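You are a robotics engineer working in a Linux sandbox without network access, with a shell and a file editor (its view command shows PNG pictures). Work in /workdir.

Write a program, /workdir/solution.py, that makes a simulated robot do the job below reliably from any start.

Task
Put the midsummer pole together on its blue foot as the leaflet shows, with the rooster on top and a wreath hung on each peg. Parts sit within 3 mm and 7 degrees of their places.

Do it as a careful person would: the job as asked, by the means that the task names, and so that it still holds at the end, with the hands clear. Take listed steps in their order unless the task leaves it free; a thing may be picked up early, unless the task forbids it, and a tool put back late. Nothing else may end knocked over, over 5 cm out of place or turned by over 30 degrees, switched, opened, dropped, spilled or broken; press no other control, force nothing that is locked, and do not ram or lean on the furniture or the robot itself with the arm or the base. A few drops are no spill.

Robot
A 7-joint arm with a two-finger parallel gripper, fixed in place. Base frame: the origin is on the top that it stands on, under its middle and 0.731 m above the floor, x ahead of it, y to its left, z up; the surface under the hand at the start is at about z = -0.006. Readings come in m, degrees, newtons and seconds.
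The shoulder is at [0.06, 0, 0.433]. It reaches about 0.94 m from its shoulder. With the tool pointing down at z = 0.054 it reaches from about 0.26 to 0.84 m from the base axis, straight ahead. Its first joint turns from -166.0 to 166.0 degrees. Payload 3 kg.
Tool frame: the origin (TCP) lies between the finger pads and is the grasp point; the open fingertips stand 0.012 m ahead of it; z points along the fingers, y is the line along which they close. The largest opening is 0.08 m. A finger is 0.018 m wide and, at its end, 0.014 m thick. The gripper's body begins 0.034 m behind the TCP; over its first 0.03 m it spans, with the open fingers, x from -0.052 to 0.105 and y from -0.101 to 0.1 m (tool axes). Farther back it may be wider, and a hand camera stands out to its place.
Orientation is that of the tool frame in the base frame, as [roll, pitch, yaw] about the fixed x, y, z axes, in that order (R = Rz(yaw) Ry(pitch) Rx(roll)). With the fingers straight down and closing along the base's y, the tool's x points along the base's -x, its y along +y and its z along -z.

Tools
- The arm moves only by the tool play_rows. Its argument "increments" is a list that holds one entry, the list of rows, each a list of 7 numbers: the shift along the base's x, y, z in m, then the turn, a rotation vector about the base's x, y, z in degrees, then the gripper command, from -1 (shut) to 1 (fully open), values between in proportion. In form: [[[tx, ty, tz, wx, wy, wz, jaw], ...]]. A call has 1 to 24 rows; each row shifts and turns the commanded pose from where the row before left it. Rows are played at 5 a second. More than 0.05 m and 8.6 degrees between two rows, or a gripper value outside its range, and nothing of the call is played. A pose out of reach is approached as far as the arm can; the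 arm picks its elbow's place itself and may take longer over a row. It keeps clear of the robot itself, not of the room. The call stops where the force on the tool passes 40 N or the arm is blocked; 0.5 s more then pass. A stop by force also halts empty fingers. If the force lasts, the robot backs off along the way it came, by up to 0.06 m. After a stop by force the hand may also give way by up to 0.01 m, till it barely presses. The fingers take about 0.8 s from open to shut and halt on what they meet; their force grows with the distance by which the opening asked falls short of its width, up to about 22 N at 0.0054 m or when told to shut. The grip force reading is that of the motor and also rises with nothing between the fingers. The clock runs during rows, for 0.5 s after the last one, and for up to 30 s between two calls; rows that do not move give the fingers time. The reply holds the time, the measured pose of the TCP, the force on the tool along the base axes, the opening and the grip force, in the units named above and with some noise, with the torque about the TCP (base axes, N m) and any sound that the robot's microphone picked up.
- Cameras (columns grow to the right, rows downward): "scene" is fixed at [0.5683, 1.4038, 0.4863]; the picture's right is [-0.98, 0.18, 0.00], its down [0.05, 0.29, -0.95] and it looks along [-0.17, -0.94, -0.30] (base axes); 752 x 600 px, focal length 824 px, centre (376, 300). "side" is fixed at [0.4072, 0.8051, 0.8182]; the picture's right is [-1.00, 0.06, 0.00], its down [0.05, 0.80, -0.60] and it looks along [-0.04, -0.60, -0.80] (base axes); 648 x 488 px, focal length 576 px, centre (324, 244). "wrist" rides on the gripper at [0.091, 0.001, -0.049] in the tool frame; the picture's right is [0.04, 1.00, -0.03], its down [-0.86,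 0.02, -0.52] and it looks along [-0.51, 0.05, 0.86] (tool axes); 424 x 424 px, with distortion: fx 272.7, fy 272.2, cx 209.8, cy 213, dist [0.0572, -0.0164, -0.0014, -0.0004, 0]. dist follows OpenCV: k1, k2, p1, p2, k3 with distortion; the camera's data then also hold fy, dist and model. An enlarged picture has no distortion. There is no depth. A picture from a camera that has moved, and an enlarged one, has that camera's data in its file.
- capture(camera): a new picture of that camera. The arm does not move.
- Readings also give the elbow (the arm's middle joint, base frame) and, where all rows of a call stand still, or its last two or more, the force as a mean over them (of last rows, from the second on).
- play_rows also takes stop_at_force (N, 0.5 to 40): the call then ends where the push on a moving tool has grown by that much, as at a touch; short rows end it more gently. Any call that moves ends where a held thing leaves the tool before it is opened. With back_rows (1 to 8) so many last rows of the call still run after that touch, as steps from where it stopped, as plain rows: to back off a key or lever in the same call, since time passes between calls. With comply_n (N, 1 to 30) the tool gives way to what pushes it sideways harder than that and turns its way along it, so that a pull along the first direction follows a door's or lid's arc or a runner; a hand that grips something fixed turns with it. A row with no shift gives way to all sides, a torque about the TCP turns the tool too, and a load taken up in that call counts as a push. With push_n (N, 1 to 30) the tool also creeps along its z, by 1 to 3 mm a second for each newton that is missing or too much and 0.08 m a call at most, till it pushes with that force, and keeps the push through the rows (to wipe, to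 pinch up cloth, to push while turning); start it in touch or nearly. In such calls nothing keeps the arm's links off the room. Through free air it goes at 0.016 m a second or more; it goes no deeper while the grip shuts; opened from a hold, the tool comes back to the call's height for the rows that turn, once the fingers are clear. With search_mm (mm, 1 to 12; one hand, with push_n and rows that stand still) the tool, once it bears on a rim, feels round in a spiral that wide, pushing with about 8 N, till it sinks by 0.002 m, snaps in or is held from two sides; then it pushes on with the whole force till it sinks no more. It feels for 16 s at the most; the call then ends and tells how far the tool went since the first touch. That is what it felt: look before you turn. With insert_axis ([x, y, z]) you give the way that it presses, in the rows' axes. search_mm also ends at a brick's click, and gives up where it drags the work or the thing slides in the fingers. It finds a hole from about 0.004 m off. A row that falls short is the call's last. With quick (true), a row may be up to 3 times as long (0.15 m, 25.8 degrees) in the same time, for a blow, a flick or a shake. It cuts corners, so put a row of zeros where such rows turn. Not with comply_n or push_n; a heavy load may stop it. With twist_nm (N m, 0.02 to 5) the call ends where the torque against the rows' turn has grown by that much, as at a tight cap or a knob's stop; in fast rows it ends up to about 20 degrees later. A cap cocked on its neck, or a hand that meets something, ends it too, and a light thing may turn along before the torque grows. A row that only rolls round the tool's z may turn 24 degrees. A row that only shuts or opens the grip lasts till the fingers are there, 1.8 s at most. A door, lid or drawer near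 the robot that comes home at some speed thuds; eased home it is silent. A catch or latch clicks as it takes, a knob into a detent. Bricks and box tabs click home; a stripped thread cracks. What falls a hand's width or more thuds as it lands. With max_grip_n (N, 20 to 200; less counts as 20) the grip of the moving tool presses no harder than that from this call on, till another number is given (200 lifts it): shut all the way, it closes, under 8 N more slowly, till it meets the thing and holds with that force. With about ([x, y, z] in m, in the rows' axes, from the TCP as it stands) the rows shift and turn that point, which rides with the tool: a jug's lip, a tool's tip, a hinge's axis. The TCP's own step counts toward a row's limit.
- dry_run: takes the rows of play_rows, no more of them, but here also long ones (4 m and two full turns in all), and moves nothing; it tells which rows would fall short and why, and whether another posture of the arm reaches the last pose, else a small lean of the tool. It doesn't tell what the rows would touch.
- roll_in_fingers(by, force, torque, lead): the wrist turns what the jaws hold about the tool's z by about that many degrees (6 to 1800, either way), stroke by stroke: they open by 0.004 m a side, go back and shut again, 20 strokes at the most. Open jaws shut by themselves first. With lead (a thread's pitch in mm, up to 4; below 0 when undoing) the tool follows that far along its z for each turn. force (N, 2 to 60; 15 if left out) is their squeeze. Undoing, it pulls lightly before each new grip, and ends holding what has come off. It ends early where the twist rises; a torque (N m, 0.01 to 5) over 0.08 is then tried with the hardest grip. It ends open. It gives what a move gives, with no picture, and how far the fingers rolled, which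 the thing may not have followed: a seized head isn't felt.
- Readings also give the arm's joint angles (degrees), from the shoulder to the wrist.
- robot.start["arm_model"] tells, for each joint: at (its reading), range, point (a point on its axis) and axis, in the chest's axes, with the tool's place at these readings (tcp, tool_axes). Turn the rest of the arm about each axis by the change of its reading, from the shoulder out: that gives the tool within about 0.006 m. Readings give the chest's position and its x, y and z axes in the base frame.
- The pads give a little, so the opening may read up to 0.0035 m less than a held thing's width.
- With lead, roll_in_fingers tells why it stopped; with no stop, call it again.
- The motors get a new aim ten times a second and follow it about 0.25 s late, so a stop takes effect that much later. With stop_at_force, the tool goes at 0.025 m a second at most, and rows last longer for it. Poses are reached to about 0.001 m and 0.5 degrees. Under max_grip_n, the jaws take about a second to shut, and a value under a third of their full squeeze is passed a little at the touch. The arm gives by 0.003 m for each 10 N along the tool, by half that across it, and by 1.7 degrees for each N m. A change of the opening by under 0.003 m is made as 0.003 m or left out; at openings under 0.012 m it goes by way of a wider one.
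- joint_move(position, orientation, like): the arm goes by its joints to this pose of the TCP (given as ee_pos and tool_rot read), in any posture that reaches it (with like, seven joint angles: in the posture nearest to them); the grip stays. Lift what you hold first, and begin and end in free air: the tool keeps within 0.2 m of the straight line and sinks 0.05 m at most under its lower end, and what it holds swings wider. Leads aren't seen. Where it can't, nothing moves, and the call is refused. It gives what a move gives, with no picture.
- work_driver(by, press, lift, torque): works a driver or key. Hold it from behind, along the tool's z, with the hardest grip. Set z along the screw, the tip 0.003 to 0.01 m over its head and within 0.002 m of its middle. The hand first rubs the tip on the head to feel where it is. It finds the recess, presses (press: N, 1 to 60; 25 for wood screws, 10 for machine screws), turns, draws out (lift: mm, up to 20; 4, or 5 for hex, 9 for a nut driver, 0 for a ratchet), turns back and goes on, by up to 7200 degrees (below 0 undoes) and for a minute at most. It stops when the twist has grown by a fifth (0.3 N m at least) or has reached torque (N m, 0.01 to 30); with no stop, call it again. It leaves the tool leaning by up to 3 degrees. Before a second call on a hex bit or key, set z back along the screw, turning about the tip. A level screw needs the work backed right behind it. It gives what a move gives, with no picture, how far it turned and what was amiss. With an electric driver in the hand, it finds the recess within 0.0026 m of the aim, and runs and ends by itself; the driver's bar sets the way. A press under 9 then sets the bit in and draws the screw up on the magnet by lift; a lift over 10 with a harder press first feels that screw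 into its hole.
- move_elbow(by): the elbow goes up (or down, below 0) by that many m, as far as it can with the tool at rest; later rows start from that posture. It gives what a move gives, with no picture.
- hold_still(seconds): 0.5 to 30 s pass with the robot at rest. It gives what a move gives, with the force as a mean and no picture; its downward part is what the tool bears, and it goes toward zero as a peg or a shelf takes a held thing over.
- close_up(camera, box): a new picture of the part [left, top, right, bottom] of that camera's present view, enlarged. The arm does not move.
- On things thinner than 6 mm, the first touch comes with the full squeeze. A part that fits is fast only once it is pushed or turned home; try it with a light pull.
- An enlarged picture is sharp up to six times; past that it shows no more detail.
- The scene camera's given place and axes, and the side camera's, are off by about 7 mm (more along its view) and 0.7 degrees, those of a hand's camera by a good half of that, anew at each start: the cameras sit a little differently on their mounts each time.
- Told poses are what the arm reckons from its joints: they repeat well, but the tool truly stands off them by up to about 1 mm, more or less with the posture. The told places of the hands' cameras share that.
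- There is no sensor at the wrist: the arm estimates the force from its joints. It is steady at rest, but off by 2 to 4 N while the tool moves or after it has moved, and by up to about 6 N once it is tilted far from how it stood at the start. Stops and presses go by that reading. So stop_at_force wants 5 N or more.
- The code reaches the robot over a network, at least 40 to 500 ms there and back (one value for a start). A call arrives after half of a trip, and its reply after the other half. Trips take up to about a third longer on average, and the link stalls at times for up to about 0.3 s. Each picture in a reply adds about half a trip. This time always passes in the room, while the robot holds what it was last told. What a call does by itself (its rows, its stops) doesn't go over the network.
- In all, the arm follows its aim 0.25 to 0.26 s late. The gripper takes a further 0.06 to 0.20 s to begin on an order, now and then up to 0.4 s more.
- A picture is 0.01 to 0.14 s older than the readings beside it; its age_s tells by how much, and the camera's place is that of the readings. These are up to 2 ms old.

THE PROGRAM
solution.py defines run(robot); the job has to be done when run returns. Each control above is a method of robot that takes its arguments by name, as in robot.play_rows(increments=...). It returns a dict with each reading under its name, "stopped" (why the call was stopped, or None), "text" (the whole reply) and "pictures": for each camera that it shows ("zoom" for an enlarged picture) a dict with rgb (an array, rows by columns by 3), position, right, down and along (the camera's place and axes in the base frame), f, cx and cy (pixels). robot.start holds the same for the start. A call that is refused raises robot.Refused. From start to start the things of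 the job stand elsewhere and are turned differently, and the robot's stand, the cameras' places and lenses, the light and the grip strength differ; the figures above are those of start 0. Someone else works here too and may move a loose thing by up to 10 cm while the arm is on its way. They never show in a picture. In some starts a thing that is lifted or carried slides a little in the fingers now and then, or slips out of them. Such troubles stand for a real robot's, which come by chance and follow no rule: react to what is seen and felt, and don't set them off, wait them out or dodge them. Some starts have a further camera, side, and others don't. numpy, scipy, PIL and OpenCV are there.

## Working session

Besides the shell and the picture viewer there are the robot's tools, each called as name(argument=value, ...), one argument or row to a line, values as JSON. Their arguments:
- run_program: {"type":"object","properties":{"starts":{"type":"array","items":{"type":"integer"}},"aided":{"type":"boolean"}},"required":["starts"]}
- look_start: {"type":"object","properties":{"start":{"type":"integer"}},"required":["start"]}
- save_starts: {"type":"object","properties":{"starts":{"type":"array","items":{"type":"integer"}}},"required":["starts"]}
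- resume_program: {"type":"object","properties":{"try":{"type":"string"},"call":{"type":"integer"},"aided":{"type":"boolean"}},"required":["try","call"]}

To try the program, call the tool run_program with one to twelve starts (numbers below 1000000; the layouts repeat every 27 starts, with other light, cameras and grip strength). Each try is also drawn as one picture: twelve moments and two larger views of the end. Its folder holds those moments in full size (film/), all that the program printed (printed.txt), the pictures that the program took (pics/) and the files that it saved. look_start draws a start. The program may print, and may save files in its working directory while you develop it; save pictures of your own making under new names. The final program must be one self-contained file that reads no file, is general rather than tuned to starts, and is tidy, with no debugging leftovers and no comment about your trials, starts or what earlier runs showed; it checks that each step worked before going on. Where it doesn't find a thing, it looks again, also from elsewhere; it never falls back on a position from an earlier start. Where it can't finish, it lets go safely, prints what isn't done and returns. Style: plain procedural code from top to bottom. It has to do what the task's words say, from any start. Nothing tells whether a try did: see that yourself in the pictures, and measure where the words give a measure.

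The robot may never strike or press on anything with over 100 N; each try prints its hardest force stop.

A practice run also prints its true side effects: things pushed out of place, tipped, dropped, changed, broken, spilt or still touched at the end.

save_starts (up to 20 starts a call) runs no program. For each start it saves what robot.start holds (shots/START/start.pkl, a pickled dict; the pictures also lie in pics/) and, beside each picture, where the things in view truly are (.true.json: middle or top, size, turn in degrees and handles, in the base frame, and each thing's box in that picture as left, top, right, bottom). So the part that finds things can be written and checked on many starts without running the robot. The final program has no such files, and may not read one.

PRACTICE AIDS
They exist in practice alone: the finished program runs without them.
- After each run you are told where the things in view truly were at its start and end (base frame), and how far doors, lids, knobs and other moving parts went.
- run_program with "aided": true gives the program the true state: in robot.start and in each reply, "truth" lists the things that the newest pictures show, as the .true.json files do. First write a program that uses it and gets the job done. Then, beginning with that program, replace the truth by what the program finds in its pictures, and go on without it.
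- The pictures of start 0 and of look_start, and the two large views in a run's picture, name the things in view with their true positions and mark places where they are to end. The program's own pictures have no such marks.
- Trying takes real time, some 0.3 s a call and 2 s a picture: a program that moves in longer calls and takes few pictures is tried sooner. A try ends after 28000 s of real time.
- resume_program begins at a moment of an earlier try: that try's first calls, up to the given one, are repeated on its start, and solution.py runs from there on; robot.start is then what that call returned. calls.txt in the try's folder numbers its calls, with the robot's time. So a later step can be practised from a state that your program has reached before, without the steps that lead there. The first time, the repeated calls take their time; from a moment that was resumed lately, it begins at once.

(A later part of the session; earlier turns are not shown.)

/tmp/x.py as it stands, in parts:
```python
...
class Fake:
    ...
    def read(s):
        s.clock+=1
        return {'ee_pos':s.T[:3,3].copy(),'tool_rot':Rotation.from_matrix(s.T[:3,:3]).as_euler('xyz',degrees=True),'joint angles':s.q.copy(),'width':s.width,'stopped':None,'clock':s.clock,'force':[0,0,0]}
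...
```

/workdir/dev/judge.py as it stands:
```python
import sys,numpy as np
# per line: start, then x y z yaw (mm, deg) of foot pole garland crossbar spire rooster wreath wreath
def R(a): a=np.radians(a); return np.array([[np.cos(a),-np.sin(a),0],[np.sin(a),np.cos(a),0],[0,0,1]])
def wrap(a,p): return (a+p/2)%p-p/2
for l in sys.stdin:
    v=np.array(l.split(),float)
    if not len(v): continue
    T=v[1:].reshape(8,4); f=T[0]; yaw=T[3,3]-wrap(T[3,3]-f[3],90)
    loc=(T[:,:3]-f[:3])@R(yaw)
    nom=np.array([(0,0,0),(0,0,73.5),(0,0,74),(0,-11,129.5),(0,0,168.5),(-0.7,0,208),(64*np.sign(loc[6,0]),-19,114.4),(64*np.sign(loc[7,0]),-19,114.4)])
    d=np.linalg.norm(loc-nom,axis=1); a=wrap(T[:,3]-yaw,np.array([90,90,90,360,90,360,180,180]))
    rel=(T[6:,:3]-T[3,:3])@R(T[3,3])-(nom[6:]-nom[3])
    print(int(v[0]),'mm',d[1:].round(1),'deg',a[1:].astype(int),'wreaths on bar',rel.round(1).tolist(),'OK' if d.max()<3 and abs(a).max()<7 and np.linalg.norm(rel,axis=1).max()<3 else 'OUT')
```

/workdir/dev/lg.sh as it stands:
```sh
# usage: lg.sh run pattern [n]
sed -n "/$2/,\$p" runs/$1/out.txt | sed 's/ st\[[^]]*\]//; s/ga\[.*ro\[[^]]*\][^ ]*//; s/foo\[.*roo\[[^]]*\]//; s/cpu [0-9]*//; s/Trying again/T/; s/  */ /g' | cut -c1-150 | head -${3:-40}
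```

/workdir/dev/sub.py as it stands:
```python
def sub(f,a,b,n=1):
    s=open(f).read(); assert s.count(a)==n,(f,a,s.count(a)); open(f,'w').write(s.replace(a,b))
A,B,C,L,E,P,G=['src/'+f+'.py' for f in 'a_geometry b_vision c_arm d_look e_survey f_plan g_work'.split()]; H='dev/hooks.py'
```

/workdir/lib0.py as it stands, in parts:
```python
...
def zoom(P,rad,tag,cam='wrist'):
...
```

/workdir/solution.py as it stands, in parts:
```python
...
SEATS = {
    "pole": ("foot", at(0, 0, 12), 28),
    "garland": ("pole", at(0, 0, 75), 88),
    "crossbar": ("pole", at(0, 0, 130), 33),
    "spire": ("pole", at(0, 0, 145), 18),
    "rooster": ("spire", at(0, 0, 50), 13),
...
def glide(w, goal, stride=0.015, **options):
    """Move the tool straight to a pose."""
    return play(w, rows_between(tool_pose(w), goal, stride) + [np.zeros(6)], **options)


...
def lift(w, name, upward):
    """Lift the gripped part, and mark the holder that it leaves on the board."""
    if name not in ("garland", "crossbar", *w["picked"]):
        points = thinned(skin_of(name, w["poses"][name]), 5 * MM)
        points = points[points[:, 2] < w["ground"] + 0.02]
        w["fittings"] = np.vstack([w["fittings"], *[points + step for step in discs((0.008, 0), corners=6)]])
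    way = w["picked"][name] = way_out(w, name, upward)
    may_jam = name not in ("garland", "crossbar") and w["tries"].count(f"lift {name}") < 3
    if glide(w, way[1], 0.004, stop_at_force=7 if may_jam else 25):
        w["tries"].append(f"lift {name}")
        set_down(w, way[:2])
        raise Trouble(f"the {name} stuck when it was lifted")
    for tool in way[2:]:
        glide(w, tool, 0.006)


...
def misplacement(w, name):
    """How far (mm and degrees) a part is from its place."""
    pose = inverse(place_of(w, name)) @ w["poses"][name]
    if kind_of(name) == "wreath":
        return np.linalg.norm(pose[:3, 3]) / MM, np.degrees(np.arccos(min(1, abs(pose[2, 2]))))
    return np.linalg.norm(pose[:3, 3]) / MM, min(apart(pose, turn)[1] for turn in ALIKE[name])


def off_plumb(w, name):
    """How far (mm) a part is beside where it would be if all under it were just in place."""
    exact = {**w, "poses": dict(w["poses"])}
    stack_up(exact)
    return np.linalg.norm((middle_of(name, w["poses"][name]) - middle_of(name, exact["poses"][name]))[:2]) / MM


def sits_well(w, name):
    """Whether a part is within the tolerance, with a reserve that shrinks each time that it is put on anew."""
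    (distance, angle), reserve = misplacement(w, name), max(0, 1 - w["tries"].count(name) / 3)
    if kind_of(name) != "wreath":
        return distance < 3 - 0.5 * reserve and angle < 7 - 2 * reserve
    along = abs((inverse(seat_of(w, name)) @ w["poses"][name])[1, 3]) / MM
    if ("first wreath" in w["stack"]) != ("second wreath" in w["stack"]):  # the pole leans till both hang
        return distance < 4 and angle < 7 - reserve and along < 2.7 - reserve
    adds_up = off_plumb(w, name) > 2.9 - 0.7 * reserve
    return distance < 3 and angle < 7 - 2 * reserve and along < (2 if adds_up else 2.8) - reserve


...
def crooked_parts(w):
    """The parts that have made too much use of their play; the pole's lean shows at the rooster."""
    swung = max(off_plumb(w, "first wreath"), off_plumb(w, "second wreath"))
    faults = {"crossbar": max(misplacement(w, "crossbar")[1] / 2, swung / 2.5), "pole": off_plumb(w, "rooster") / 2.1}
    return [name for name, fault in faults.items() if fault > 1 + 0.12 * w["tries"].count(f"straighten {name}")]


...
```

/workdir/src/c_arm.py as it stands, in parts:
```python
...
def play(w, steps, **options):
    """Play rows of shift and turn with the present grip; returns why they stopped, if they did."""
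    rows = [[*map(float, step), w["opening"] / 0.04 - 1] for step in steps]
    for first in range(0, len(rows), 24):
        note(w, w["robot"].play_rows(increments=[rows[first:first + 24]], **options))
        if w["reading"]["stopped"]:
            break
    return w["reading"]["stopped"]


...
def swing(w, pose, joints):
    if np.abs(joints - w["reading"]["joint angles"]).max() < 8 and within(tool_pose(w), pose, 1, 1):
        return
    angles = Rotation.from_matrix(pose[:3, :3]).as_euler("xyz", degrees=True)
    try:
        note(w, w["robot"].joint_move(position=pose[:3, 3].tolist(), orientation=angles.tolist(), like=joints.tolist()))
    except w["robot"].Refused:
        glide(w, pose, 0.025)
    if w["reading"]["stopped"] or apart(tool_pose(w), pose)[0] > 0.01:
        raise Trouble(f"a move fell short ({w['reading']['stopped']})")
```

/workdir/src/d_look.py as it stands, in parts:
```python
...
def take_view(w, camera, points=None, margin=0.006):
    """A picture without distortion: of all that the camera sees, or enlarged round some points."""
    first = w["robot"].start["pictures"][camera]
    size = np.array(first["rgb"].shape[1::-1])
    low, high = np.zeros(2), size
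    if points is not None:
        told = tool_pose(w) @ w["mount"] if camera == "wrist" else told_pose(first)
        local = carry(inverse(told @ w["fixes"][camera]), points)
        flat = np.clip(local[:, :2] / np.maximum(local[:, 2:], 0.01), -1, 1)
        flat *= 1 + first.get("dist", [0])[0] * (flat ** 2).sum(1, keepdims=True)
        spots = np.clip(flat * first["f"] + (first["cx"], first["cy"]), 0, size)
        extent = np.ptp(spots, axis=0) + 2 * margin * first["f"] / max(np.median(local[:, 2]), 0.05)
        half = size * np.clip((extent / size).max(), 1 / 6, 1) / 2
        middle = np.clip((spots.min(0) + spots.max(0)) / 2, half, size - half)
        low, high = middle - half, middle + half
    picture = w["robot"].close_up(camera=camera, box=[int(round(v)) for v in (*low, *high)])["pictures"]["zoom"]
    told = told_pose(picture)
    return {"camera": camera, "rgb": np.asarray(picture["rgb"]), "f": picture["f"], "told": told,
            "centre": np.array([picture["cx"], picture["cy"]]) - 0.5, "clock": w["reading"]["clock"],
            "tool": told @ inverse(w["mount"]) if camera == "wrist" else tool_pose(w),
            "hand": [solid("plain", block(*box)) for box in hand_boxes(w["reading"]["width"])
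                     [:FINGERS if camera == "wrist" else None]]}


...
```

run_program(
  starts=[2775,2776,2777,2778,2779,2780,2781,2782,2783,2784],
)

```text
start 2775: the program ran to its end; ended at 704 s after 493 calls; force stops 0; side effects: none; picture: runs/059_start2775/film.png
truly, at the start (base frame, m): pole foot middle [0.441, -0.295, 0.017], turned 130.0 degrees; leafy pole middle [0.349, -0.105, 0.079], turned -142.0 degrees; spoked garland middle [0.352, 0.004, 0.002], turned -163.0 degrees; leafy crossbar middle [0.25, -0.144, 0.005], turned 139.0 degrees; pole spire middle [0.697, -0.403, 0.023], turned 78.0 degrees; gilt rooster middle [0.498, -0.38, 0.018], turned 148.0 degrees; flower wreath middle [0.46, -0.414, 0.023], turned 128.0 degrees; flower wreath middle [0.506, -0.513, 0.023], turned 115.0 degrees; midsummer pole board middle [0.407, -0.267, 0.004], turned -52.0 degrees; midsummer pole leaflet middle [0.717, -0.102, 0.124], turned -49.0 degrees; pocket diary middle [0.288, 0.149, -0.001], turned -98.0 degrees
truly, at the end (base frame, m): pole foot middle [0.441, -0.295, 0.017], turned 130.0 degrees; leafy pole middle [0.441, -0.295, 0.091], turned -140.0 degrees; spoked garland middle [0.441, -0.295, 0.091], turned -50.0 degrees; leafy crossbar middle [0.45, -0.287, 0.147], turned 130.0 degrees; pole spire middle [0.441, -0.294, 0.186], turned 40.0 degrees; gilt rooster middle [0.441, -0.295, 0.225], turned 130.0 degrees; flower wreath middle [0.497, -0.332, 0.132], turned -102.0 degrees; flower wreath middle [0.414, -0.234, 0.131], turned -50.0 degrees; midsummer pole board middle [0.407, -0.267, 0.004], turned -52.0 degrees
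truly, parts that move: disc player lid turns from 0 (shut) to 75 (open) degrees: -0 at the start, -0 to -0 on the way, -0 at the end; radio tuning dial turns from 0 (shut) to 280 (open) degrees: 35 at the start, 35 to 35 on the way, 35 at the end
The midsummer pole is put together.

start 2776: the program ran to its end; ended at 789 s after 494 calls; force stops 0; side effects: none; picture: runs/059_start2776/film.png
truly, at the start (base frame, m): pole foot middle [0.455, 0.106, 0.018], turned -47.0 degrees; leafy pole middle [0.332, 0.177, 0.079], turned -179.0 degrees; spoked garland middle [0.219, 0.169, 0.005], turned 128.0 degrees; leafy crossbar middle [0.274, 0.041, 0.005], turned 14.0 degrees; pole spire middle [0.748, 0.139, 0.029], turned -13.0 degrees; gilt rooster middle [0.663, 0.216, 0.019], turned -122.0 degrees; flower wreath middle [0.617, 0.065, 0.024], turned 179.0 degrees; flower wreath middle [0.724, 0.037, 0.024], turned 176.0 degrees; disc player play key middle [0.246, 0.525, 0.032], slid to -0.0 (shut 0.0, open 0.002); pocket diary middle [0.143, 0.38, 0.0], turned 43.0 degrees; midsummer pole leaflet middle [0.546, 0.451, 0.124], turned 0.0 degrees; folded glasses middle [0.127, 0.578, 0.053], turned 29.0 degrees; disc player middle [0.167, 0.585, 0.011], turned 1.0 degrees; disc player lid middle [0.127, 0.581, 0.027], turned to -0.0 degrees (shut 0.0, open 75.0); midsummer pole board middle [0.471, 0.119, 0.005], turned -1.0 degrees; mobile phone middle [0.394, 0.646, -0.004], turned 89.0 degrees
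truly, at the end (base frame, m): pole foot middle [0.455, 0.106, 0.018], turned -47.0 degrees; leafy pole middle [0.455, 0.105, 0.091], turned -137.0 degrees; spoked garland middle [0.456, 0.105, 0.092], turned -137.0 degrees; leafy crossbar middle [0.447, 0.098, 0.147], turned -47.0 degrees; pole spire middle [0.455, 0.105, 0.186], turned -47.0 degrees; gilt rooster middle [0.455, 0.105, 0.226], turned -46.0 degrees; flower wreath middle [0.398, 0.139, 0.131], turned -47.0 degrees; flower wreath middle [0.484, 0.045, 0.132], turned -48.0 degrees; midsummer pole board middle [0.471, 0.119, 0.005], turned -1.0 degrees
truly, parts that move: disc player play key slides from 0 (shut) to 2 (open) mm: -0 at the start, -0 to -0 on the way, -0 at the end; disc player lid turns from 0 (shut) to 75 (open) degrees: -0 at the start, -0 to -0 on the way, -0 at the end; radio aerial tip slides from 0 (shut) to 170 (open) mm: 0 at the start, 0 to 0 on the way, 0 at the end
The midsummer pole is put together.

start 2777: the program ran to its end; ended at 746 s after 496 calls; force stops 0; side effects: none; picture: runs/059_start2777/film.png
truly, at the start (base frame, m): pole foot middle [0.378, -0.231, 0.018], turned -99.0 degrees; leafy pole middle [0.326, -0.099, 0.079], turned -48.0 degrees; spoked garland middle [0.294, 0.01, 0.005], turned 125.0 degrees; leafy crossbar middle [0.205, -0.131, 0.005], turned 152.0 degrees; pole spire middle [0.323, -0.151, 0.029], turned -93.0 degrees; gilt rooster middle [0.506, -0.355, 0.019], turned -171.0 degrees; flower wreath middle [0.461, -0.378, 0.024], turned 131.0 degrees; flower wreath middle [0.488, -0.472, 0.024], turned 148.0 degrees; midsummer pole leaflet middle [0.691, -0.081, 0.124], turned -47.0 degrees; disc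 player play key middle [0.53, 0.196, 0.032], slid to -0.0 (shut 0.0, open 0.002); tall troll figure middle [0.762, 0.327, 0.22], turned -22.0 degrees; shaggy troll figure middle [0.889, 0.171, 0.221], turned -51.0 degrees; mobile phone middle [0.709, 0.148, -0.004], turned 44.0 degrees; folded glasses middle [0.487, 0.318, 0.053], turned -18.0 degrees; disc player middle [0.52, 0.294, 0.011], turned -46.0 degrees; disc player lid middle [0.49, 0.32, 0.027], turned to -0.0 degrees (shut 0.0, open 75.0)
truly, at the end (base frame, m): pole foot middle [0.378, -0.231, 0.018], turned -99.0 degrees; leafy pole middle [0.378, -0.231, 0.091], turned 171.0 degrees; spoked garland middle [0.378, -0.231, 0.091], turned 81.0 degrees; leafy crossbar middle [0.389, -0.233, 0.147], turned 81.0 degrees; pole spire middle [0.378, -0.231, 0.186], turned -99.0 degrees; gilt rooster middle [0.379, -0.232, 0.225], turned 81.0 degrees; flower wreath middle [0.387, -0.297, 0.132], turned -101.0 degrees; flower wreath middle [0.407, -0.171, 0.131], turned -99.0 degrees; midsummer pole board middle [0.38, -0.24, 0.005], turned -48.0 degrees
truly, parts that move: disc player play key slides from 0 (shut) to 2 (open) mm: -0 at the start, -0 to -0 on the way, -0 at the end; disc player lid turns from 0 (shut) to 75 (open) degrees: -0 at the start, -0 to -0 on the way, -0 at the end
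The midsummer pole is put together.

start 2778: the program ran to its end; ended at 872 s after 533 calls; force stops 0; side effects: none; picture: runs/059_start2778/film.png
truly, at the start (base frame, m): pole foot middle [0.128, -0.398, 0.017], turned -74.0 degrees; leafy pole middle [0.203, -0.554, 0.078], turned 126.0 degrees; spoked garland middle [0.272, -0.637, 0.004], turned -175.0 degrees; leafy crossbar middle [0.33, -0.517, 0.004], turned -52.0 degrees; pole spire middle [0.042, -0.337, 0.028], turned 4.0 degrees; gilt rooster middle [-0.027, -0.213, 0.018], turned -42.0 degrees; flower wreath middle [0.079, -0.279, 0.023], turned -34.0 degrees; flower wreath middle [0.05, -0.185, 0.023], turned -52.0 degrees; midsummer pole board middle [0.155, -0.412, 0.004], turned 130.0 degrees
truly, at the end (base frame, m): pole foot middle [0.128, -0.398, 0.017], turned -74.0 degrees; leafy pole middle [0.128, -0.399, 0.09], turned -164.0 degrees; spoked garland middle [0.127, -0.399, 0.091], turned 106.0 degrees; leafy crossbar middle [0.13, -0.41, 0.146], turned 16.0 degrees; pole spire middle [0.128, -0.399, 0.185], turned -75.0 degrees; gilt rooster middle [0.127, -0.4, 0.224], turned 15.0 degrees; flower wreath middle [0.071, -0.435, 0.13], turned 17.0 degrees; flower wreath middle [0.194, -0.401, 0.131], turned 17.0 degrees; midsummer pole board middle [0.155, -0.412, 0.004], turned 130.0 degrees
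The midsummer pole is put together.

start 2779: the program ran to its end; ended at 768 s after 537 calls; force stops 0; side effects: none; picture: runs/059_start2779/film.png
truly, at the start (base frame, m): pole foot middle [0.387, -0.186, 0.024], turned -156.0 degrees; leafy pole middle [0.325, -0.111, 0.086], turned -144.0 degrees; spoked garland middle [0.267, 0.02, 0.011], turned -170.0 degrees; leafy crossbar middle [0.2, -0.132, 0.012], turned 142.0 degrees; pole spire middle [0.497, -0.267, 0.036], turned -162.0 degrees; gilt rooster middle [0.468, -0.248, 0.025], turned -119.0 degrees; flower wreath middle [0.464, -0.349, 0.031], turned 129.0 degrees; flower wreath middle [0.509, -0.447, 0.031], turned 134.0 degrees; midsummer pole board middle [0.386, -0.221, 0.011], turned -46.0 degrees; midsummer pole leaflet middle [0.656, -0.05, 0.131], turned -55.0 degrees
truly, at the end (base frame, m): pole foot middle [0.387, -0.186, 0.024], turned -156.0 degrees; leafy pole middle [0.387, -0.186, 0.098], turned 115.0 degrees; spoked garland middle [0.387, -0.187, 0.098], turned 115.0 degrees; leafy crossbar middle [0.397, -0.182, 0.154], turned 115.0 degrees; pole spire middle [0.387, -0.186, 0.193], turned -155.0 degrees; gilt rooster middle [0.387, -0.187, 0.232], turned 116.0 degrees; flower wreath middle [0.429, -0.237, 0.138], turned 113.0 degrees; flower wreath middle [0.377, -0.12, 0.139], turned 114.0 degrees; midsummer pole board middle [0.386, -0.221, 0.011], turned -46.0 degrees; midsummer pole leaflet middle [0.656, -0.05, 0.131], turned -55.0 degrees
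truly, parts that move: disc player lid turns from 0 (shut) to 75 (open) degrees: -0 at the start, -0 to -0 on the way, -0 at the end
The midsummer pole is put together.

start 2780: the program ran to its end; ended at 1022 s after 685 calls; force stops 0; side effects: none; picture: runs/059_start2780/film.png
truly, at the start (base frame, m): pole foot middle [0.073, -0.447, 0.016], turned 8.0 degrees; leafy pole middle [0.172, -0.307, 0.078], turned -88.0 degrees; spoked garland middle [0.194, -0.183, 0.003], turned 60.0 degrees; leafy crossbar middle [0.07, -0.256, 0.004], turned 88.0 degrees; pole spire middle [0.161, -0.726, 0.028], turned -137.0 degrees; gilt rooster middle [0.188, -0.453, 0.017], turned 111.0 degrees; flower wreath middle [0.075, -0.598, 0.022], turned -88.0 degrees; flower wreath middle [0.078, -0.69, 0.022], turned 92.0 degrees; midsummer pole leaflet middle [0.459, -0.493, 0.123], turned -83.0 degrees; disc player play key middle [0.516, -0.191, 0.03], slid to -0.0 (shut 0.0, open 0.002); shaggy troll figure middle [0.794, -0.38, 0.22], turned -63.0 degrees; mobile phone middle [0.625, -0.334, -0.005], turned 14.0 degrees; tall troll figure middle [0.787, -0.187, 0.219], turned -70.0 degrees; folded glasses middle [0.559, -0.068, 0.052], turned -57.0 degrees; disc player middle [0.569, -0.108, 0.009], turned -85.0 degrees; disc player lid middle [0.562, -0.068, 0.025], turned to -0.0 degrees (shut 0.0, open 75.0)
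truly, at the end (base frame, m): pole foot middle [0.073, -0.447, 0.016], turned 8.0 degrees; leafy pole middle [0.074, -0.447, 0.09], turned -82.0 degrees; spoked garland middle [0.074, -0.447, 0.09], turned -173.0 degrees; leafy crossbar middle [0.076, -0.458, 0.146], turned 8.0 degrees; pole spire middle [0.074, -0.447, 0.185], turned 8.0 degrees; gilt rooster middle [0.074, -0.447, 0.224], turned 8.0 degrees; flower wreath middle [0.013, -0.473, 0.131], turned -172.0 degrees; flower wreath middle [0.14, -0.457, 0.13], turned -171.0 degrees; midsummer pole board middle [0.121, -0.449, 0.003], turned -88.0 degrees
truly, parts that move: disc player play key slides from 0 (shut) to 2 (open) mm: -0 at the start, -0 to -0 on the way, -0 at the end; disc player lid turns from 0 (shut) to 75 (open) degrees: -0 at the start, -0 to -0 on the way, -0 at the end
     SOUND 446.4 thud
Trying again: the spire slipped out of the fingers.
     SOUND 620.7 thud
Trying again: the rooster slipped out of the fingers.
Trying again: the rooster did not sit well.
The midsummer pole is put together.

start 2781: the program ran to its end; ended at 655 s after 500 calls; force stops 0; side effects: none; picture: runs/059_start2781/film.png
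truly, at the start (base frame, m): pole foot middle [0.182, -0.408, 0.025], turned -72.0 degrees; leafy pole middle [0.183, -0.272, 0.087], turned -69.0 degrees; spoked garland middle [0.202, -0.137, 0.012], turned -102.0 degrees; leafy crossbar middle [0.094, -0.248, 0.013], turned 111.0 degrees; pole spire middle [0.236, -0.663, 0.037], turned 5.0 degrees; gilt rooster middle [0.217, -0.572, 0.026], turned 62.0 degrees; flower wreath middle [0.17, -0.569, 0.032], turned 91.0 degrees; flower wreath middle [0.16, -0.664, 0.032], turned 99.0 degrees; midsummer pole board middle [0.173, -0.42, 0.012], turned -81.0 degrees; midsummer pole leaflet middle [0.51, -0.447, 0.132], turned -77.0 degrees; pocket diary middle [0.357, -0.125, 0.007], turned -74.0 degrees
truly, at the end (base frame, m): pole foot middle [0.182, -0.408, 0.025], turned -72.0 degrees; leafy pole middle [0.182, -0.408, 0.099], turned 108.0 degrees; spoked garland middle [0.182, -0.409, 0.099], turned -72.0 degrees; leafy crossbar middle [0.172, -0.412, 0.155], turned -72.0 degrees; pole spire middle [0.183, -0.409, 0.194], turned 108.0 degrees; gilt rooster middle [0.182, -0.409, 0.233], turned -72.0 degrees; flower wreath middle [0.145, -0.354, 0.14], turned 106.0 degrees; flower wreath middle [0.185, -0.476, 0.139], turned 110.0 degrees; midsummer pole board middle [0.173, -0.42, 0.012], turned -81.0 degrees
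truly, parts that move: disc player lid turns from 0 (shut) to 75 (open) degrees: -0 at the start, -0 to -0 on the way, -0 at the end
The midsummer pole is put together.

start 2782: the program ran to its end; ended at 745 s after 500 calls; force stops 0; side effects: none; picture: runs/059_start2782/film.png
truly, at the start (base frame, m): pole foot middle [0.422, -0.24, 0.019], turned -78.0 degrees; leafy pole middle [0.363, -0.134, 0.081], turned -118.0 degrees; spoked garland middle [0.293, 0.014, 0.006], turned -62.0 degrees; leafy crossbar middle [0.226, -0.171, 0.007], turned 137.0 degrees; pole spire middle [0.538, -0.378, 0.031], turned 150.0 degrees; gilt rooster middle [0.645, -0.376, 0.02], turned -76.0 degrees; flower wreath middle [0.455, -0.411, 0.025], turned 126.0 degrees; flower wreath middle [0.517, -0.481, 0.025], turned 124.0 degrees; disc player play key middle [0.559, 0.179, 0.033], slid to -0.0 (shut 0.0, open 0.002); folded glasses middle [0.517, 0.302, 0.055], turned -19.0 degrees; midsummer pole leaflet middle [0.727, -0.068, 0.126], turned -52.0 degrees; pocket diary middle [0.319, 0.193, 0.001], turned -36.0 degrees; disc player middle [0.549, 0.277, 0.012], turned -47.0 degrees; disc player lid middle [0.519, 0.304, 0.028], turned to -0.0 degrees (shut 0.0, open 75.0); radio aerial tip middle [0.59, 0.424, 0.407], slid to 0.0 (shut 0.0, open 0.17); tall troll figure middle [0.802, 0.291, 0.222], turned -84.0 degrees
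truly, at the end (base frame, m): pole foot middle [0.422, -0.24, 0.019], turned -78.0 degrees; leafy pole middle [0.422, -0.24, 0.093], turned 12.0 degrees; spoked garland middle [0.422, -0.24, 0.093], turned 12.0 degrees; leafy crossbar middle [0.412, -0.243, 0.149], turned -78.0 degrees; pole spire middle [0.422, -0.241, 0.188], turned 12.0 degrees; gilt rooster middle [0.423, -0.24, 0.227], turned -77.0 degrees; flower wreath middle [0.39, -0.182, 0.133], turned -78.0 degrees; flower wreath middle [0.418, -0.307, 0.133], turned -77.0 degrees; midsummer pole board middle [0.406, -0.253, 0.006], turned -48.0 degrees
truly, parts that move: disc player play key slides from 0 (shut) to 2 (open) mm: -0 at the start, -0 to -0 on the way, -0 at the end; disc player lid turns from 0 (shut) to 75 (open) degrees: -0 at the start, -0 to -0 on the way, -0 at the end; radio aerial tip slides from 0 (shut) to 170 (open) mm: 0 at the start, 0 to 0 on the way, 0 at the end; radio tuning dial turns from 0 (shut) to 280 (open) degrees: 35 at the start, 35 to 35 on the way, 35 at the end
The midsummer pole is put together.

start 2783: the program ran to its end; ended at 1186 s after 746 calls; force stops 1, the hardest at 40 N; side effects: none; picture: runs/059_start2783/film.png
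truly, at the start (base frame, m): pole foot middle [0.459, 0.092, 0.02], turned -172.0 degrees; leafy pole middle [0.33, 0.176, 0.081], turned 82.0 degrees; spoked garland middle [0.556, 0.15, 0.007], turned -146.0 degrees; leafy crossbar middle [0.281, 0.045, 0.007], turned -178.0 degrees; pole spire middle [0.709, 0.138, 0.031], turned 106.0 degrees; gilt rooster middle [0.629, 0.199, 0.021], turned -10.0 degrees; flower wreath middle [0.606, 0.031, 0.026], turned 161.0 degrees; flower wreath middle [0.703, 0.032, 0.026], turned 171.0 degrees; midsummer pole leaflet middle [0.519, 0.48, 0.126], turned 1.0 degrees; midsummer pole board middle [0.468, 0.115, 0.007], turned -2.0 degrees
truly, at the end (base frame, m): pole foot middle [0.459, 0.093, 0.02], turned -172.0 degrees; leafy pole middle [0.459, 0.093, 0.093], turned 98.0 degrees; spoked garland middle [0.459, 0.092, 0.094], turned -173.0 degrees; leafy crossbar middle [0.457, 0.103, 0.149], turned -173.0 degrees; pole spire middle [0.458, 0.093, 0.188], turned -173.0 degrees; gilt rooster middle [0.459, 0.093, 0.228], turned -173.0 degrees; flower wreath middle [0.519, 0.12, 0.134], turned 6.0 degrees; flower wreath middle [0.392, 0.103, 0.134], turned -173.0 degrees; midsummer pole board middle [0.467, 0.116, 0.007], turned -2.0 degrees
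truly, parts that move: disc player play key slides from 0 (shut) to 2 (open) mm: -0 at the start, -0 to -0 on the way, -0 at the end; disc player lid turns from 0 (shut) to 75 (open) degrees: -0 at the start, -0 to -0 on the way, -0 at the end
FORCE 126.0 pick:pole/note ['next_step', 'mount', 'pick', 'lift', 'glide'] pole [-0.7, -2.6, 1.3] stopped in row 3: the force on the tool passed its limit at 40 N (the readings are from after the stop); the commanded pose is now the measured one
Trying again: the pole stuck when it was lifted.
Trying again: the garland has been moved.
Trying again: the garland had to be laid handier.
Trying again: the second wreath did not sit well.
Trying again: the crossbar was not straight.
Trying again: the crossbar was not straight.
The midsummer pole is put together.

start 2784: the program ran to its end; ended at 712 s after 509 calls; force stops 0; side effects: none; picture: runs/059_start2784/film.png
truly, at the start (base frame, m): pole foot middle [0.082, -0.399, 0.017], turned 103.0 degrees; leafy pole middle [0.179, -0.297, 0.078], turned 169.0 degrees; spoked garland middle [0.225, -0.209, 0.004], turned -120.0 degrees; leafy crossbar middle [0.063, -0.26, 0.004], turned 92.0 degrees; pole spire middle [0.159, -0.738, 0.028], turned -6.0 degrees; gilt rooster middle [0.089, -0.671, 0.018], turned -135.0 degrees; flower wreath middle [0.048, -0.601, 0.023], turned 87.0 degrees; flower wreath middle [0.043, -0.693, 0.023], turned -94.0 degrees; midsummer pole leaflet middle [0.448, -0.518, 0.123], turned -96.0 degrees; midsummer pole board middle [0.105, -0.455, 0.004], turned -93.0 degrees; disc player play key middle [0.516, -0.24, 0.031], slid to -0.0 (shut 0.0, open 0.002)
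truly, at the end (base frame, m): pole foot middle [0.082, -0.399, 0.017], turned 103.0 degrees; leafy pole middle [0.082, -0.4, 0.09], turned -167.0 degrees; spoked garland middle [0.082, -0.399, 0.091], turned -167.0 degrees; leafy crossbar middle [0.093, -0.398, 0.146], turned 103.0 degrees; pole spire middle [0.082, -0.4, 0.185], turned -168.0 degrees; gilt rooster middle [0.082, -0.401, 0.225], turned 102.0 degrees; flower wreath middle [0.114, -0.458, 0.131], turned 102.0 degrees; flower wreath middle [0.086, -0.334, 0.131], turned -77.0 degrees; midsummer pole board middle [0.105, -0.456, 0.004], turned -93.0 degrees
truly, parts that move: disc player play key slides from 0 (shut) to 2 (open) mm: -0 at the start, -0 to -0 on the way, -0 at the end; disc player lid turns from 0 (shut) to 75 (open) degrees: -0 at the start, -0 to -0 on the way, -0 at the end; radio tuning dial turns from 0 (shut) to 280 (open) degrees: 35 at the start, 35 to 35 on the way, 35 at the end
The midsummer pole is put together.
```

```bash
cd /workdir; python3 dev/judge.py <<'E'
2775 441 -295 17 130 441 -295 91 -140 441 -295 91 -50 450 -287 147 130 441 -294 186 40 441 -295 225 130 497 -332 132 -102 414 -234 131 -50
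2776 455 106 18 -47 455 105 91 -137 456 105 92 -137 447 98 147 -47 455 105 186 -47 455 105 226 -46 398 139 131 -47 484 45 132 -48
2777 378 -231 18 -99 378 -231 91 171 378 -231 91 81 389 -233 147 81 378 -231 186 -99 379 -232 225 81 387 -297 132 -101 407 -171 131 -99
2778 128 -398 17 -74 128 -399 90 -164 127 -399 91 106 130 -410 146 16 128 -399 185 -75 127 -400 224 15 71 -435 130 17 194 -401 131 17
2779 387 -186 24 -156 387 -186 98 115 387 -187 98 115 397 -182 154 115 387 -186 193 -155 387 -187 232 116 429 -237 138 113 377 -120 139 114
2780 73 -447 16 8 74 -447 90 -82 74 -447 90 -173 76 -458 146 8 74 -447 185 8 74 -447 224 8 13 -473 131 -172 140 -457 130 -171
2781 182 -408 25 -72 182 -408 99 108 182 -409 99 -72 172 -412 155 -72 183 -409 194 108 182 -409 233 -72 145 -354 140 106 185 -476 139 110
2782 422 -240 19 -78 422 -240 93 12 422 -240 93 12 412 -243 149 -78 422 -241 188 12 423 -240 227 -77 390 -182 133 -78 418 -307 133 -77
2783 459 93 20 -172 459 93 93 98 459 92 94 -173 457 103 149 -173 458 93 188 -173 459 93 228 -173 519 120 134 6 392 103 134 -173
2784 82 -399 17 103 82 -400 90 -167 82 -399 91 -167 93 -398 146 103 82 -400 185 -168 82 -401 225 102 114 -458 131 102 86 -334 131 -77
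E
for d in runs/059_*; do grep -E "inspect .* wreath" $d/out.txt | tail -1 | sed 's/ga\[.*ro\[[^]]*\][^ ]*//; s/err \[[^]]*\]//; s/^\[[0-9]*\]//; s/\(fi\|se\)\[[^]]*\]/\1 /g; s/ wreath//; s/  */ /g' | cut -c1-120; done
sed -n '/locate first wreath/,$p' runs/059_start2783/out.txt | grep -E "picked|along|inspect|Trying|regrip" | sed 's/ga\[[^]]*\][^ ]*//; s/err \[[^]]*\]//; s/cpu [0-9]*//; s/\(width [0-9.]*\).*/\1/; s/^\[[0-9]*\]//; s/\(fi\|se\|cr\|sp\|ro\)\[[^]]*\]/\1 /g; s/ wreath//; s/  */ /g' | cut -c1-160; grep -B4 -A6 "FORCE" runs/059_start2783/out.txt | cut -c1-150
python3 - <<'E'
import cv2,glob,numpy as np
z=sorted(glob.glob('runs/059_start2775/pics/*zoom.png'))[-4:]
cv2.imwrite('v/u1.png',np.hstack([cv2.resize(cv2.imread(x),(320,320)) for x in z]))
E
```

```text
2775 mm [0.5 0.  1.2 1.1 0.7 0.7 0.6] deg [  0   0   0   0   0 -52   0] wreaths on bar [[-0.7, 0.9, 0.1], [-0.3, 1.5, -0.9]] OUT
2776 mm [1.1 1.4 0.7 1.1 1.6 1.7 1.5] deg [ 0  0  0  0  1  0 -1] wreaths on bar [[0.6, 0.1, -0.9], [-0.0, -1.1, 0.1]] OK
2777 mm [0.5 1.  0.6 0.5 1.5 0.5 1.4] deg [ 0  0  0  0  0 -2  0] wreaths on bar [[0.5, -0.0, 0.1], [0.1, -0.1, -0.9]] OK
2778 mm [1.1 1.4 1.8 1.1 2.1 1.9 2.5] deg [ 0  0  0 -1 -1  1  1] wreaths on bar [[0.4, 0.2, -0.9], [0.0, -1.0, 0.1]] OK
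2779 mm [0.5 1.  0.7 0.5 0.5 1.5 1.5] deg [ 1  1  1  1  2 -1  0] wreaths on bar [[0.6, 2.2, -0.9], [0.6, -0.1, 0.1]] OK
2780 mm [1.1 1.  1.6 1.1 1.7 2.  1.1] deg [ 0 -1  0  0  0  0  1] wreaths on bar [[-0.5, 1.9, 0.1], [-0.5, 0.1, -0.9]] OK
2781 mm [0.5 1.  0.9 1.5 1.7 1.4 1.8] deg [ 0  0  0  0  0 -2  2] wreaths on bar [[0.5, 0.2, 0.1], [0.9, 0.6, -0.9]] OK
2782 mm [0.5 0.  1.2 1.1 1.3 0.8 1.4] deg [0 0 0 0 1 0 1] wreaths on bar [[-0.2, -0.8, -0.9], [-0.2, 0.6, -0.9]] OK
2783 mm [0.5 1.  1.1 1.1 0.7 1.1 1.1] deg [ 0 -1 -1 -1 -1 -2 -1] wreaths on bar [[0.4, -1.3, 0.1], [0.5, 0.1, 0.1]] OK
2784 mm [1.1 0.  1.6 1.1 1.3 1.4 1.7] deg [ 0  0  0 -1 -1 -1  0] wreaths on bar [[0.8, 1.0, 0.1], [-0.1, 0.4, 0.1]] OK
 e74 inspect second fi 0.9/1/p0.4/y0.6 se 1.8/0/p1.3/y1.4
 e75 inspect second fi 1.2/1/p0.3/y0.1 se 0.9/1/p1.2/y-0.7
 e73 inspect second fi 1.2/1/p0.5/y0.6 se 0.8/1/p1.3/y-0.4
 e85 inspect second fi 1.3/1/p2.1/y-0.2 se 1.1/1/p1.7/y-0.5
 e81 inspect second fi 1.6/2/p1.3/y1.2 se 1.5/1/p0.5/y-0.5
 e104 inspect first fi 2.0/1/p1.8/y0.9 se 0.6/1/p1.6/y-0.3
 e76 inspect second fi 0.8/3/p0.7/y-0.4 se 0.9/2/p2.0/y-0.6
 e71 inspect second fi 0.9/1/p1.3/y-0.9 se 1.0/1/p1.8/y0.2
 e101 inspect second fi 1.3/1/p1.7/y-0.9 se 1.0/2/p1.5/y-0.7
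 e74 inspect second fi 1.0/1/p0.5/y0.2 se 1.0/0/p0.9/y-0.5
 picked, width 8.5
 e78 along peg 0.0 reckoned [0.2 0.3 6. ] [array([0.]), array([0.77])]
 e80 inspect first cr 0.7/1/p3.9 sp 1.1/1/p4.0 ro 1.8/1/p6.6 fi 1.0/1/p3.7/y-0.5
 picked, width 52.7
 e90 inspect second cr 0.4/1/p1.1 sp 0.6/0/p1.2 ro 0.8/1/p2.0 fi 1.3/1/p1.0/y-0.8 se 1.3/2/p3.3/y-1.2
 regrip h259 t46 [2.45 1.41 2.83] 
 e93 inspect spire cr 0.9/1/p2.4 sp 0.6/0/p3.5 ro 0.4/1/p5.5 fi 1.5/1/p2.7/y-0.3
Trying again: the second did not sit well.
 e99 inspect second cr 0.3/1/p1.1 sp 0.6/1/p0.6 ro 1.2/1/p1.6 fi 1.0/1/p2.6/y-0.6 se 0.7/1/p1.3/y-0.3
 regrip h214 t23 [-52.36 4.25 7.5 ] 
Trying again: the crossbar was not straight.
 e100 inspect second cr 0.3/1/p3.2 sp 0.7/0/p3.6 ro 1.4/1/p5.7 fi 1.0/1/p4.2/y-0.4 se 1.7/1/p3.1/y-1.0
 regrip h210 t26 [-52.36 4.25 7.5 ] 
Trying again: the crossbar was not straight.
 e101 inspect second cr 0.6/0/p0.8 sp 0.6/0/p0.9 ro 1.1/1/p1.7 fi 1.3/1/p1.7/y-0.9 se 1.0/2/p1.5/y-0.7
[66] recognise True cpu 5 foo[459.43  91.43  11.91] cro[279.78  33.03   7.2 ] pol[330.31 176.55  69.04] spi[709.72 136.52  23.07] fir[606.17  29.55  2
[95] bearings ['scene', 'wrist'] fix [ 0.56  2.01 -8.31] [-0.33  0.24 -0.42] foot [459.32  91.26  11.52] cpu 11
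[102] locate pole [330.88 176.05  68.86] [0.75 0.81] up 1.00 low 0.2 cpu 1
[102]   plan 0.3 h229 t0 h265 t0 [  0.  -0. 147.] cpu 0
FORCE 126.0 pick:pole/note ['next_step', 'mount', 'pick', 'lift', 'glide'] pole [-0.7, -2.6, 1.3] stopped in row 3: the force on the tool passed its l
     stop 126.0 stopped in row 3: the force on the tool passed its limit at 40 N (the readings are from after the stop); the commanded pose is now the
     stop 127.5 stopped in row 3:  [1.1, -2.6, 1.1] [-115.9 102.2  -7.9]
     stop 128.8 stopped in row 3:  [0.9, -2.1, 2.2] [-116.2 102.1  -7.6]
Trying again: the pole stuck when it was lifted.
[140] locate pole [329.76 176.97  68.85] [0.84 0.77] up 1.00 low 0.2 cpu 2
[140]   plan 0.3 h230 t0 h265 t0 [ -0.  -0. 147.] cpu 0
```

View /workdir/v/u1.png

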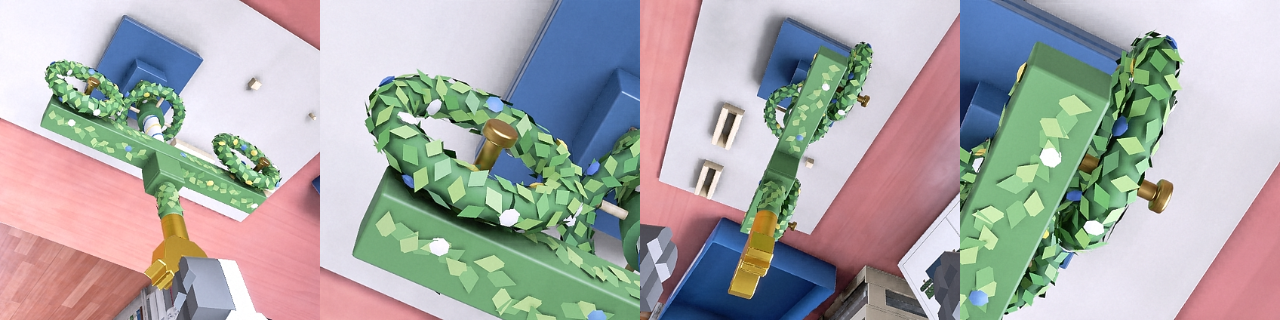

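```bash
cd /workdir && python3 - <<'E'
import glob,re
for f in sorted(glob.glob('runs/*/out.txt')):
    L=open(f).read().splitlines()
    for i,l in enumerate(L):
        if 'was not straight' in l:
            b=[x for x in L[:i] if ' inspect ' in x][-1]; a=[x for x in L[i:] if ' inspect ' in x][:1]; r=[x for x in L[:i] if 'regrip' in x][-1]
            g=lambda x:' '.join(m[0]+m[1] for m in re.findall(r' (cr|ro)\[[^]]*\](\S*)',x))
            print(f[5:-8],l.split()[3],r.split('regrip')[1].split('cpu')[0],'|',g(b),'->',g(a[0]) if a else '')
E
sed -n '/e99 inspect/,$p' runs/059_start2783/out.txt | cut -c1-110
```

```text
[1076]   e99 inspect second wreath err [392.   101.11 133.9 ] ga[0.71 0.7 ]0.3/2/p0.2 cr[0.68 0.78]0.3/1/p1.1 
[1076]   regrip h214 t23 [-52.36   4.25   7.5 ] cpu 1
Trying again: the crossbar was not straight.
[1130]   e100 inspect second wreath err [392.03 104.59 134.3 ] ga[0.74 0.71]0.4/1/p1.7 cr[0.71 0.8 ]0.3/1/p3.2
[1130]   regrip h210 t26 [-52.36   4.25   7.5 ] cpu 2
Trying again: the crossbar was not straight.
[1182]   e101 inspect second wreath err [392.15 103.41 134.25] ga[0.72 0.69]0.3/0/p0.4 cr[0.75 0.79]0.6/0/p0.8
The midsummer pole is put together.Traceback (most recent call last):
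  File "<stdin>", line 6, in <module>
IndexError: list index out of range
```

```bash
cd /workdir && python3 - <<'E'
import glob,re
for f in sorted(glob.glob('runs/*/out.txt')):
    L=open(f).read().splitlines()
    for i,l in enumerate(L):
        if 'was not straight' in l:
            b=[x for x in L[:i] if ' inspect ' in x][-1]; a=[x for x in L[i:] if ' inspect ' in x][:1]; r=(['regrip']+[x for x in L[:i] if 'regrip' in x])[-1]
            g=lambda x:' '.join(m[0]+m[1] for m in re.findall(r' (cr|ro)\[[^]]*\](\S*)',x))
            print(f[5:-8],l.split()[3],r.split('regrip')[1].split('cpu')[0],'|',g(b),'->',g(a[0]) if a else '')
E
awk '$2>1085 && $2<1125' runs/059_start2783/calls.txt | tr '\n' ';' | sed 's/ s / /g; s/play_rows/P/g; s/joint_move/J/g; s/close_up/C/g'
```

```text
019_start8 pole  | cr0.5/1 ro0.4/4 -> cr0.5/1 ro1.3/2
024_start2701 pole  h135 t0 [ 0. -0. 28.]  | cr0.3/1 ro0.6/1 -> cr0.4/2 ro0.5/1
028_start2707 crossbar  h161 t69 [-52.62   8.25   7.5 ]  | cr0.5/4 ro1.7/1 -> cr0.2/3 ro1.1/3
028_start2707 pole  h330 t0 [ 0.  0. 28.]  | cr0.8/3 ro1.1/1 -> cr1.0/3 ro0.9/2
029_start14 crossbar  h236 t-95 [-45.    8.5   7.5]  | cr0.3/2 ro1.3/3 -> cr0.9/1 ro1.5/2
029_start14 pole  h323 t0 [ 0.  0. 28.]  | cr0.9/1 ro1.5/2 -> cr0.9/1 ro0.6/2
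029_start2707 crossbar  h242 t-95 [45.   4.   7.5]  | cr1.3/1 ro0.8/4 -> cr1.0/1 ro0.8/4
029_start2707 pole  h149 t0 [ 0.  0. 28.]  | cr1.0/1 ro0.8/4 -> cr0.7/1 ro1.2/5
029_start4 crossbar  h234 t-77 [45.   4.   7.5]  | cr0.1/2 ro1.4/1 -> cr0.3/0 ro0.5/1
029_start4 pole  h342 t0 [-0.  0. 28.]  | cr0.3/0 ro0.5/1 -> cr0.3/1 ro0.7/2
030_start4 crossbar  h312 t-81 [-42.8    8.21   7.5 ]  | cr0.3/0 ro0.7/2 -> cr0.2/1 ro0.4/3
030_start4 pole  h248 t-2 [ 0. -0. 28.]  | cr0.2/1 ro0.4/3 -> cr0.3/1 ro1.0/4
033_start2723 pole  h296 t0 [-0. -0. 28.]  | cr0.9/0 ro0.8/0 -> cr1.3/1 ro0.9/1
034_start2725 pole  h319 t1 [ 0.  0. 28.]  | cr0.6/1 ro1.2/5 -> cr0.7/1 ro1.1/2
034_start2729 crossbar  h248 t177 [ 25.34 -10.73   7.5 ]  | cr1.2/4 ro1.1/4 -> cr0.5/1 ro0.2/4
034_start2729 pole  h256 t0 [ 0.  0. 28.]  | cr0.5/1 ro0.2/4 -> cr0.9/1 ro1.6/2
035_start2723 pole  h211 t-1 [-0.  0. 28.]  | cr0.6/2 ro1.9/4 -> cr1.5/1 ro1.2/2
035_start2730 pole  h87 t0 [ 0.  0. 28.]  | cr0.3/2 ro0.6/1 -> cr0.5/1 ro0.4/2
036_start2719 crossbar  h146 t46 [-45.    4.    7.5]  | cr0.6/6 ro0.9/3 -> cr0.1/1 ro1.8/2
036_start2719 pole  h359 t0 [ 0.  0. 28.]  | cr0.4/1 ro0.4/4 -> cr0.2/1 ro0.8/1
037_start2737 pole  h148 t1 [ 0.  0. 28.]  | cr0.3/1 ro0.4/2 -> cr0.2/0 ro0.6/3
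037_start2740 pole  h154 t16 [-1.04  0.   27.86]  | cr0.4/1 ro0.7/1 -> cr0.4/1 ro0.8/2
037_start2740 pole  h154 t14 [-1.04  0.   27.86]  | cr0.4/1 ro0.8/2 -> cr0.4/0 ro0.9/3
049_start2751 pole  h147 t1 [ 0.  0. 28.]  | cr0.1/1/p2.4 ro1.3/2/p3.5 -> cr0.4/1/p0.6 ro0.8/2/p0.8
049_start2760 crossbar  h153 t-20 [-46.04   3.86   7.5 ]  | cr0.2/2/p3.9 ro1.4/1/p6.9 -> cr0.2/1/p0.3 ro0.8/0/p0.2
049_start2762 crossbar  h250 t25 [45.   4.   7.5]  | cr1.3/2/p1.5 ro0.9/1/p1.0 -> cr1.0/1/p0.9 ro1.5/1/p1.9
057_start2769 pole  h1 t0 [ 0.  0. 28.]  | cr0.7/1/p1.8 ro1.2/4/p2.9 -> cr0.2/1/p0.3 ro1.0/2/p0.4
059_start2783 crossbar  h214 t23 [-52.36   4.25   7.5 ]  | cr0.3/1/p1.1 ro1.2/1/p1.6 -> cr0.3/1/p3.2 ro1.4/1/p5.7
059_start2783 crossbar  h210 t26 [-52.36   4.25   7.5 ]  | cr0.3/1/p3.2 ro1.4/1/p5.7 -> cr0.6/0/p0.8 ro1.1/1/p1.7
682 1085.2 J;683 1086.6 J;684 1088.2 J;685 1089.9 J;686 1091.3 J;687 1092.8 J;688 1097.3 P;689 1099.2 P;690 1100.8 P;691 1102.3 P;692 1103.5 P;693 1104.7 P;694 1105.9 P;695 1107.2 P;696 1109.9 P;697 1111.8 J;698 1113.1 J;699 1114.5 J;700 1116.0 J;701 1117.6 J;702 1119.1 J;703 1120.6 J;704 1122.0 J;705 1123.7 P;706 1124.1 C;707 1124.4 C;
```

```bash
cd /workdir && python3 - <<'E'
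exec(open('dev/sub.py').read())
sub(G,'''    swung = max(off_plumb(w, "first wreath"), off_plumb(w, "second wreath"))
    faults = {"crossbar": max(misplacement(w, "crossbar")[1] / 2, swung / 2.5), "pole": off_plumb(w, "rooster") / 2.1}
''','''    faults = {"crossbar": misplacement(w, "crossbar")[1] / 2, "pole": off_plumb(w, "rooster") / 2.1}
    if faults["pole"] <= 1:  # a turn of both together shows at the wreaths
        faults["crossbar"] = max(faults["crossbar"], *[off_plumb(w, name) / 2.5 for name in list(SEATS)[-2:]])
''')
sub(G,'''    adds_up = off_plumb(w, name) > 2.9 - 0.7 * reserve
''','''    adds_up = off_plumb(w, name) > 2.9 - 0.7 * reserve and off_plumb(w, "crossbar") < 2
''')
sub(G,"if glide(w, way[1], 0.004, stop_at_force=7 if may_jam else 25):","if glide(w, way[1], 0.0025, stop_at_force=7 if may_jam else 25):")
E
cat src/*.py > solution.py; awk 'length>120' solution.py; cat > dev/lint.py <<'E'
import ast,collections,builtins
t=ast.parse(open('solution.py').read())
defs=[]
for n in t.body:
    if isinstance(n,(ast.FunctionDef,ast.ClassDef)): defs.append(n.name)
    elif isinstance(n,ast.Assign): defs+=[y.id for x in n.targets for y in ast.walk(x) if isinstance(y,ast.Name)]
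    elif isinstance(n,(ast.Import,ast.ImportFrom)): defs+=[(a.asname or a.name).split('.')[0] for a in n.names]
use=collections.Counter(n.id for n in ast.walk(t) if isinstance(n,ast.Name) and isinstance(n.ctx,ast.Load))
print('unused',[d for d in defs if not use[d]],'dups',[d for d,c in collections.Counter(defs).items() if c>1])
for f in t.body:
    if isinstance(f,ast.FunctionDef):
        st={n.id for n in ast.walk(f) if isinstance(n,ast.Name) and isinstance(n.ctx,ast.Store)}
        args={n.arg for n in ast.walk(f) if isinstance(n,ast.arg)}
        inner={n.name for n in ast.walk(f) if isinstance(n,(ast.FunctionDef,ast.ExceptHandler))}
        ld={n.id for n in ast.walk(f) if isinstance(n,ast.Name) and isinstance(n.ctx,ast.Load)}
        u=(st|args)-ld-{'_'}; und=ld-st-args-inner-set(defs)-set(dir(builtins))
        if u or und: print(f.name,'unused',u,'undefined',und)
E
python3 dev/lint.py; diff dev/final_053.py solution.py | grep -c '^[<>]'
```

```text
unused ['run'] dups []
68
```

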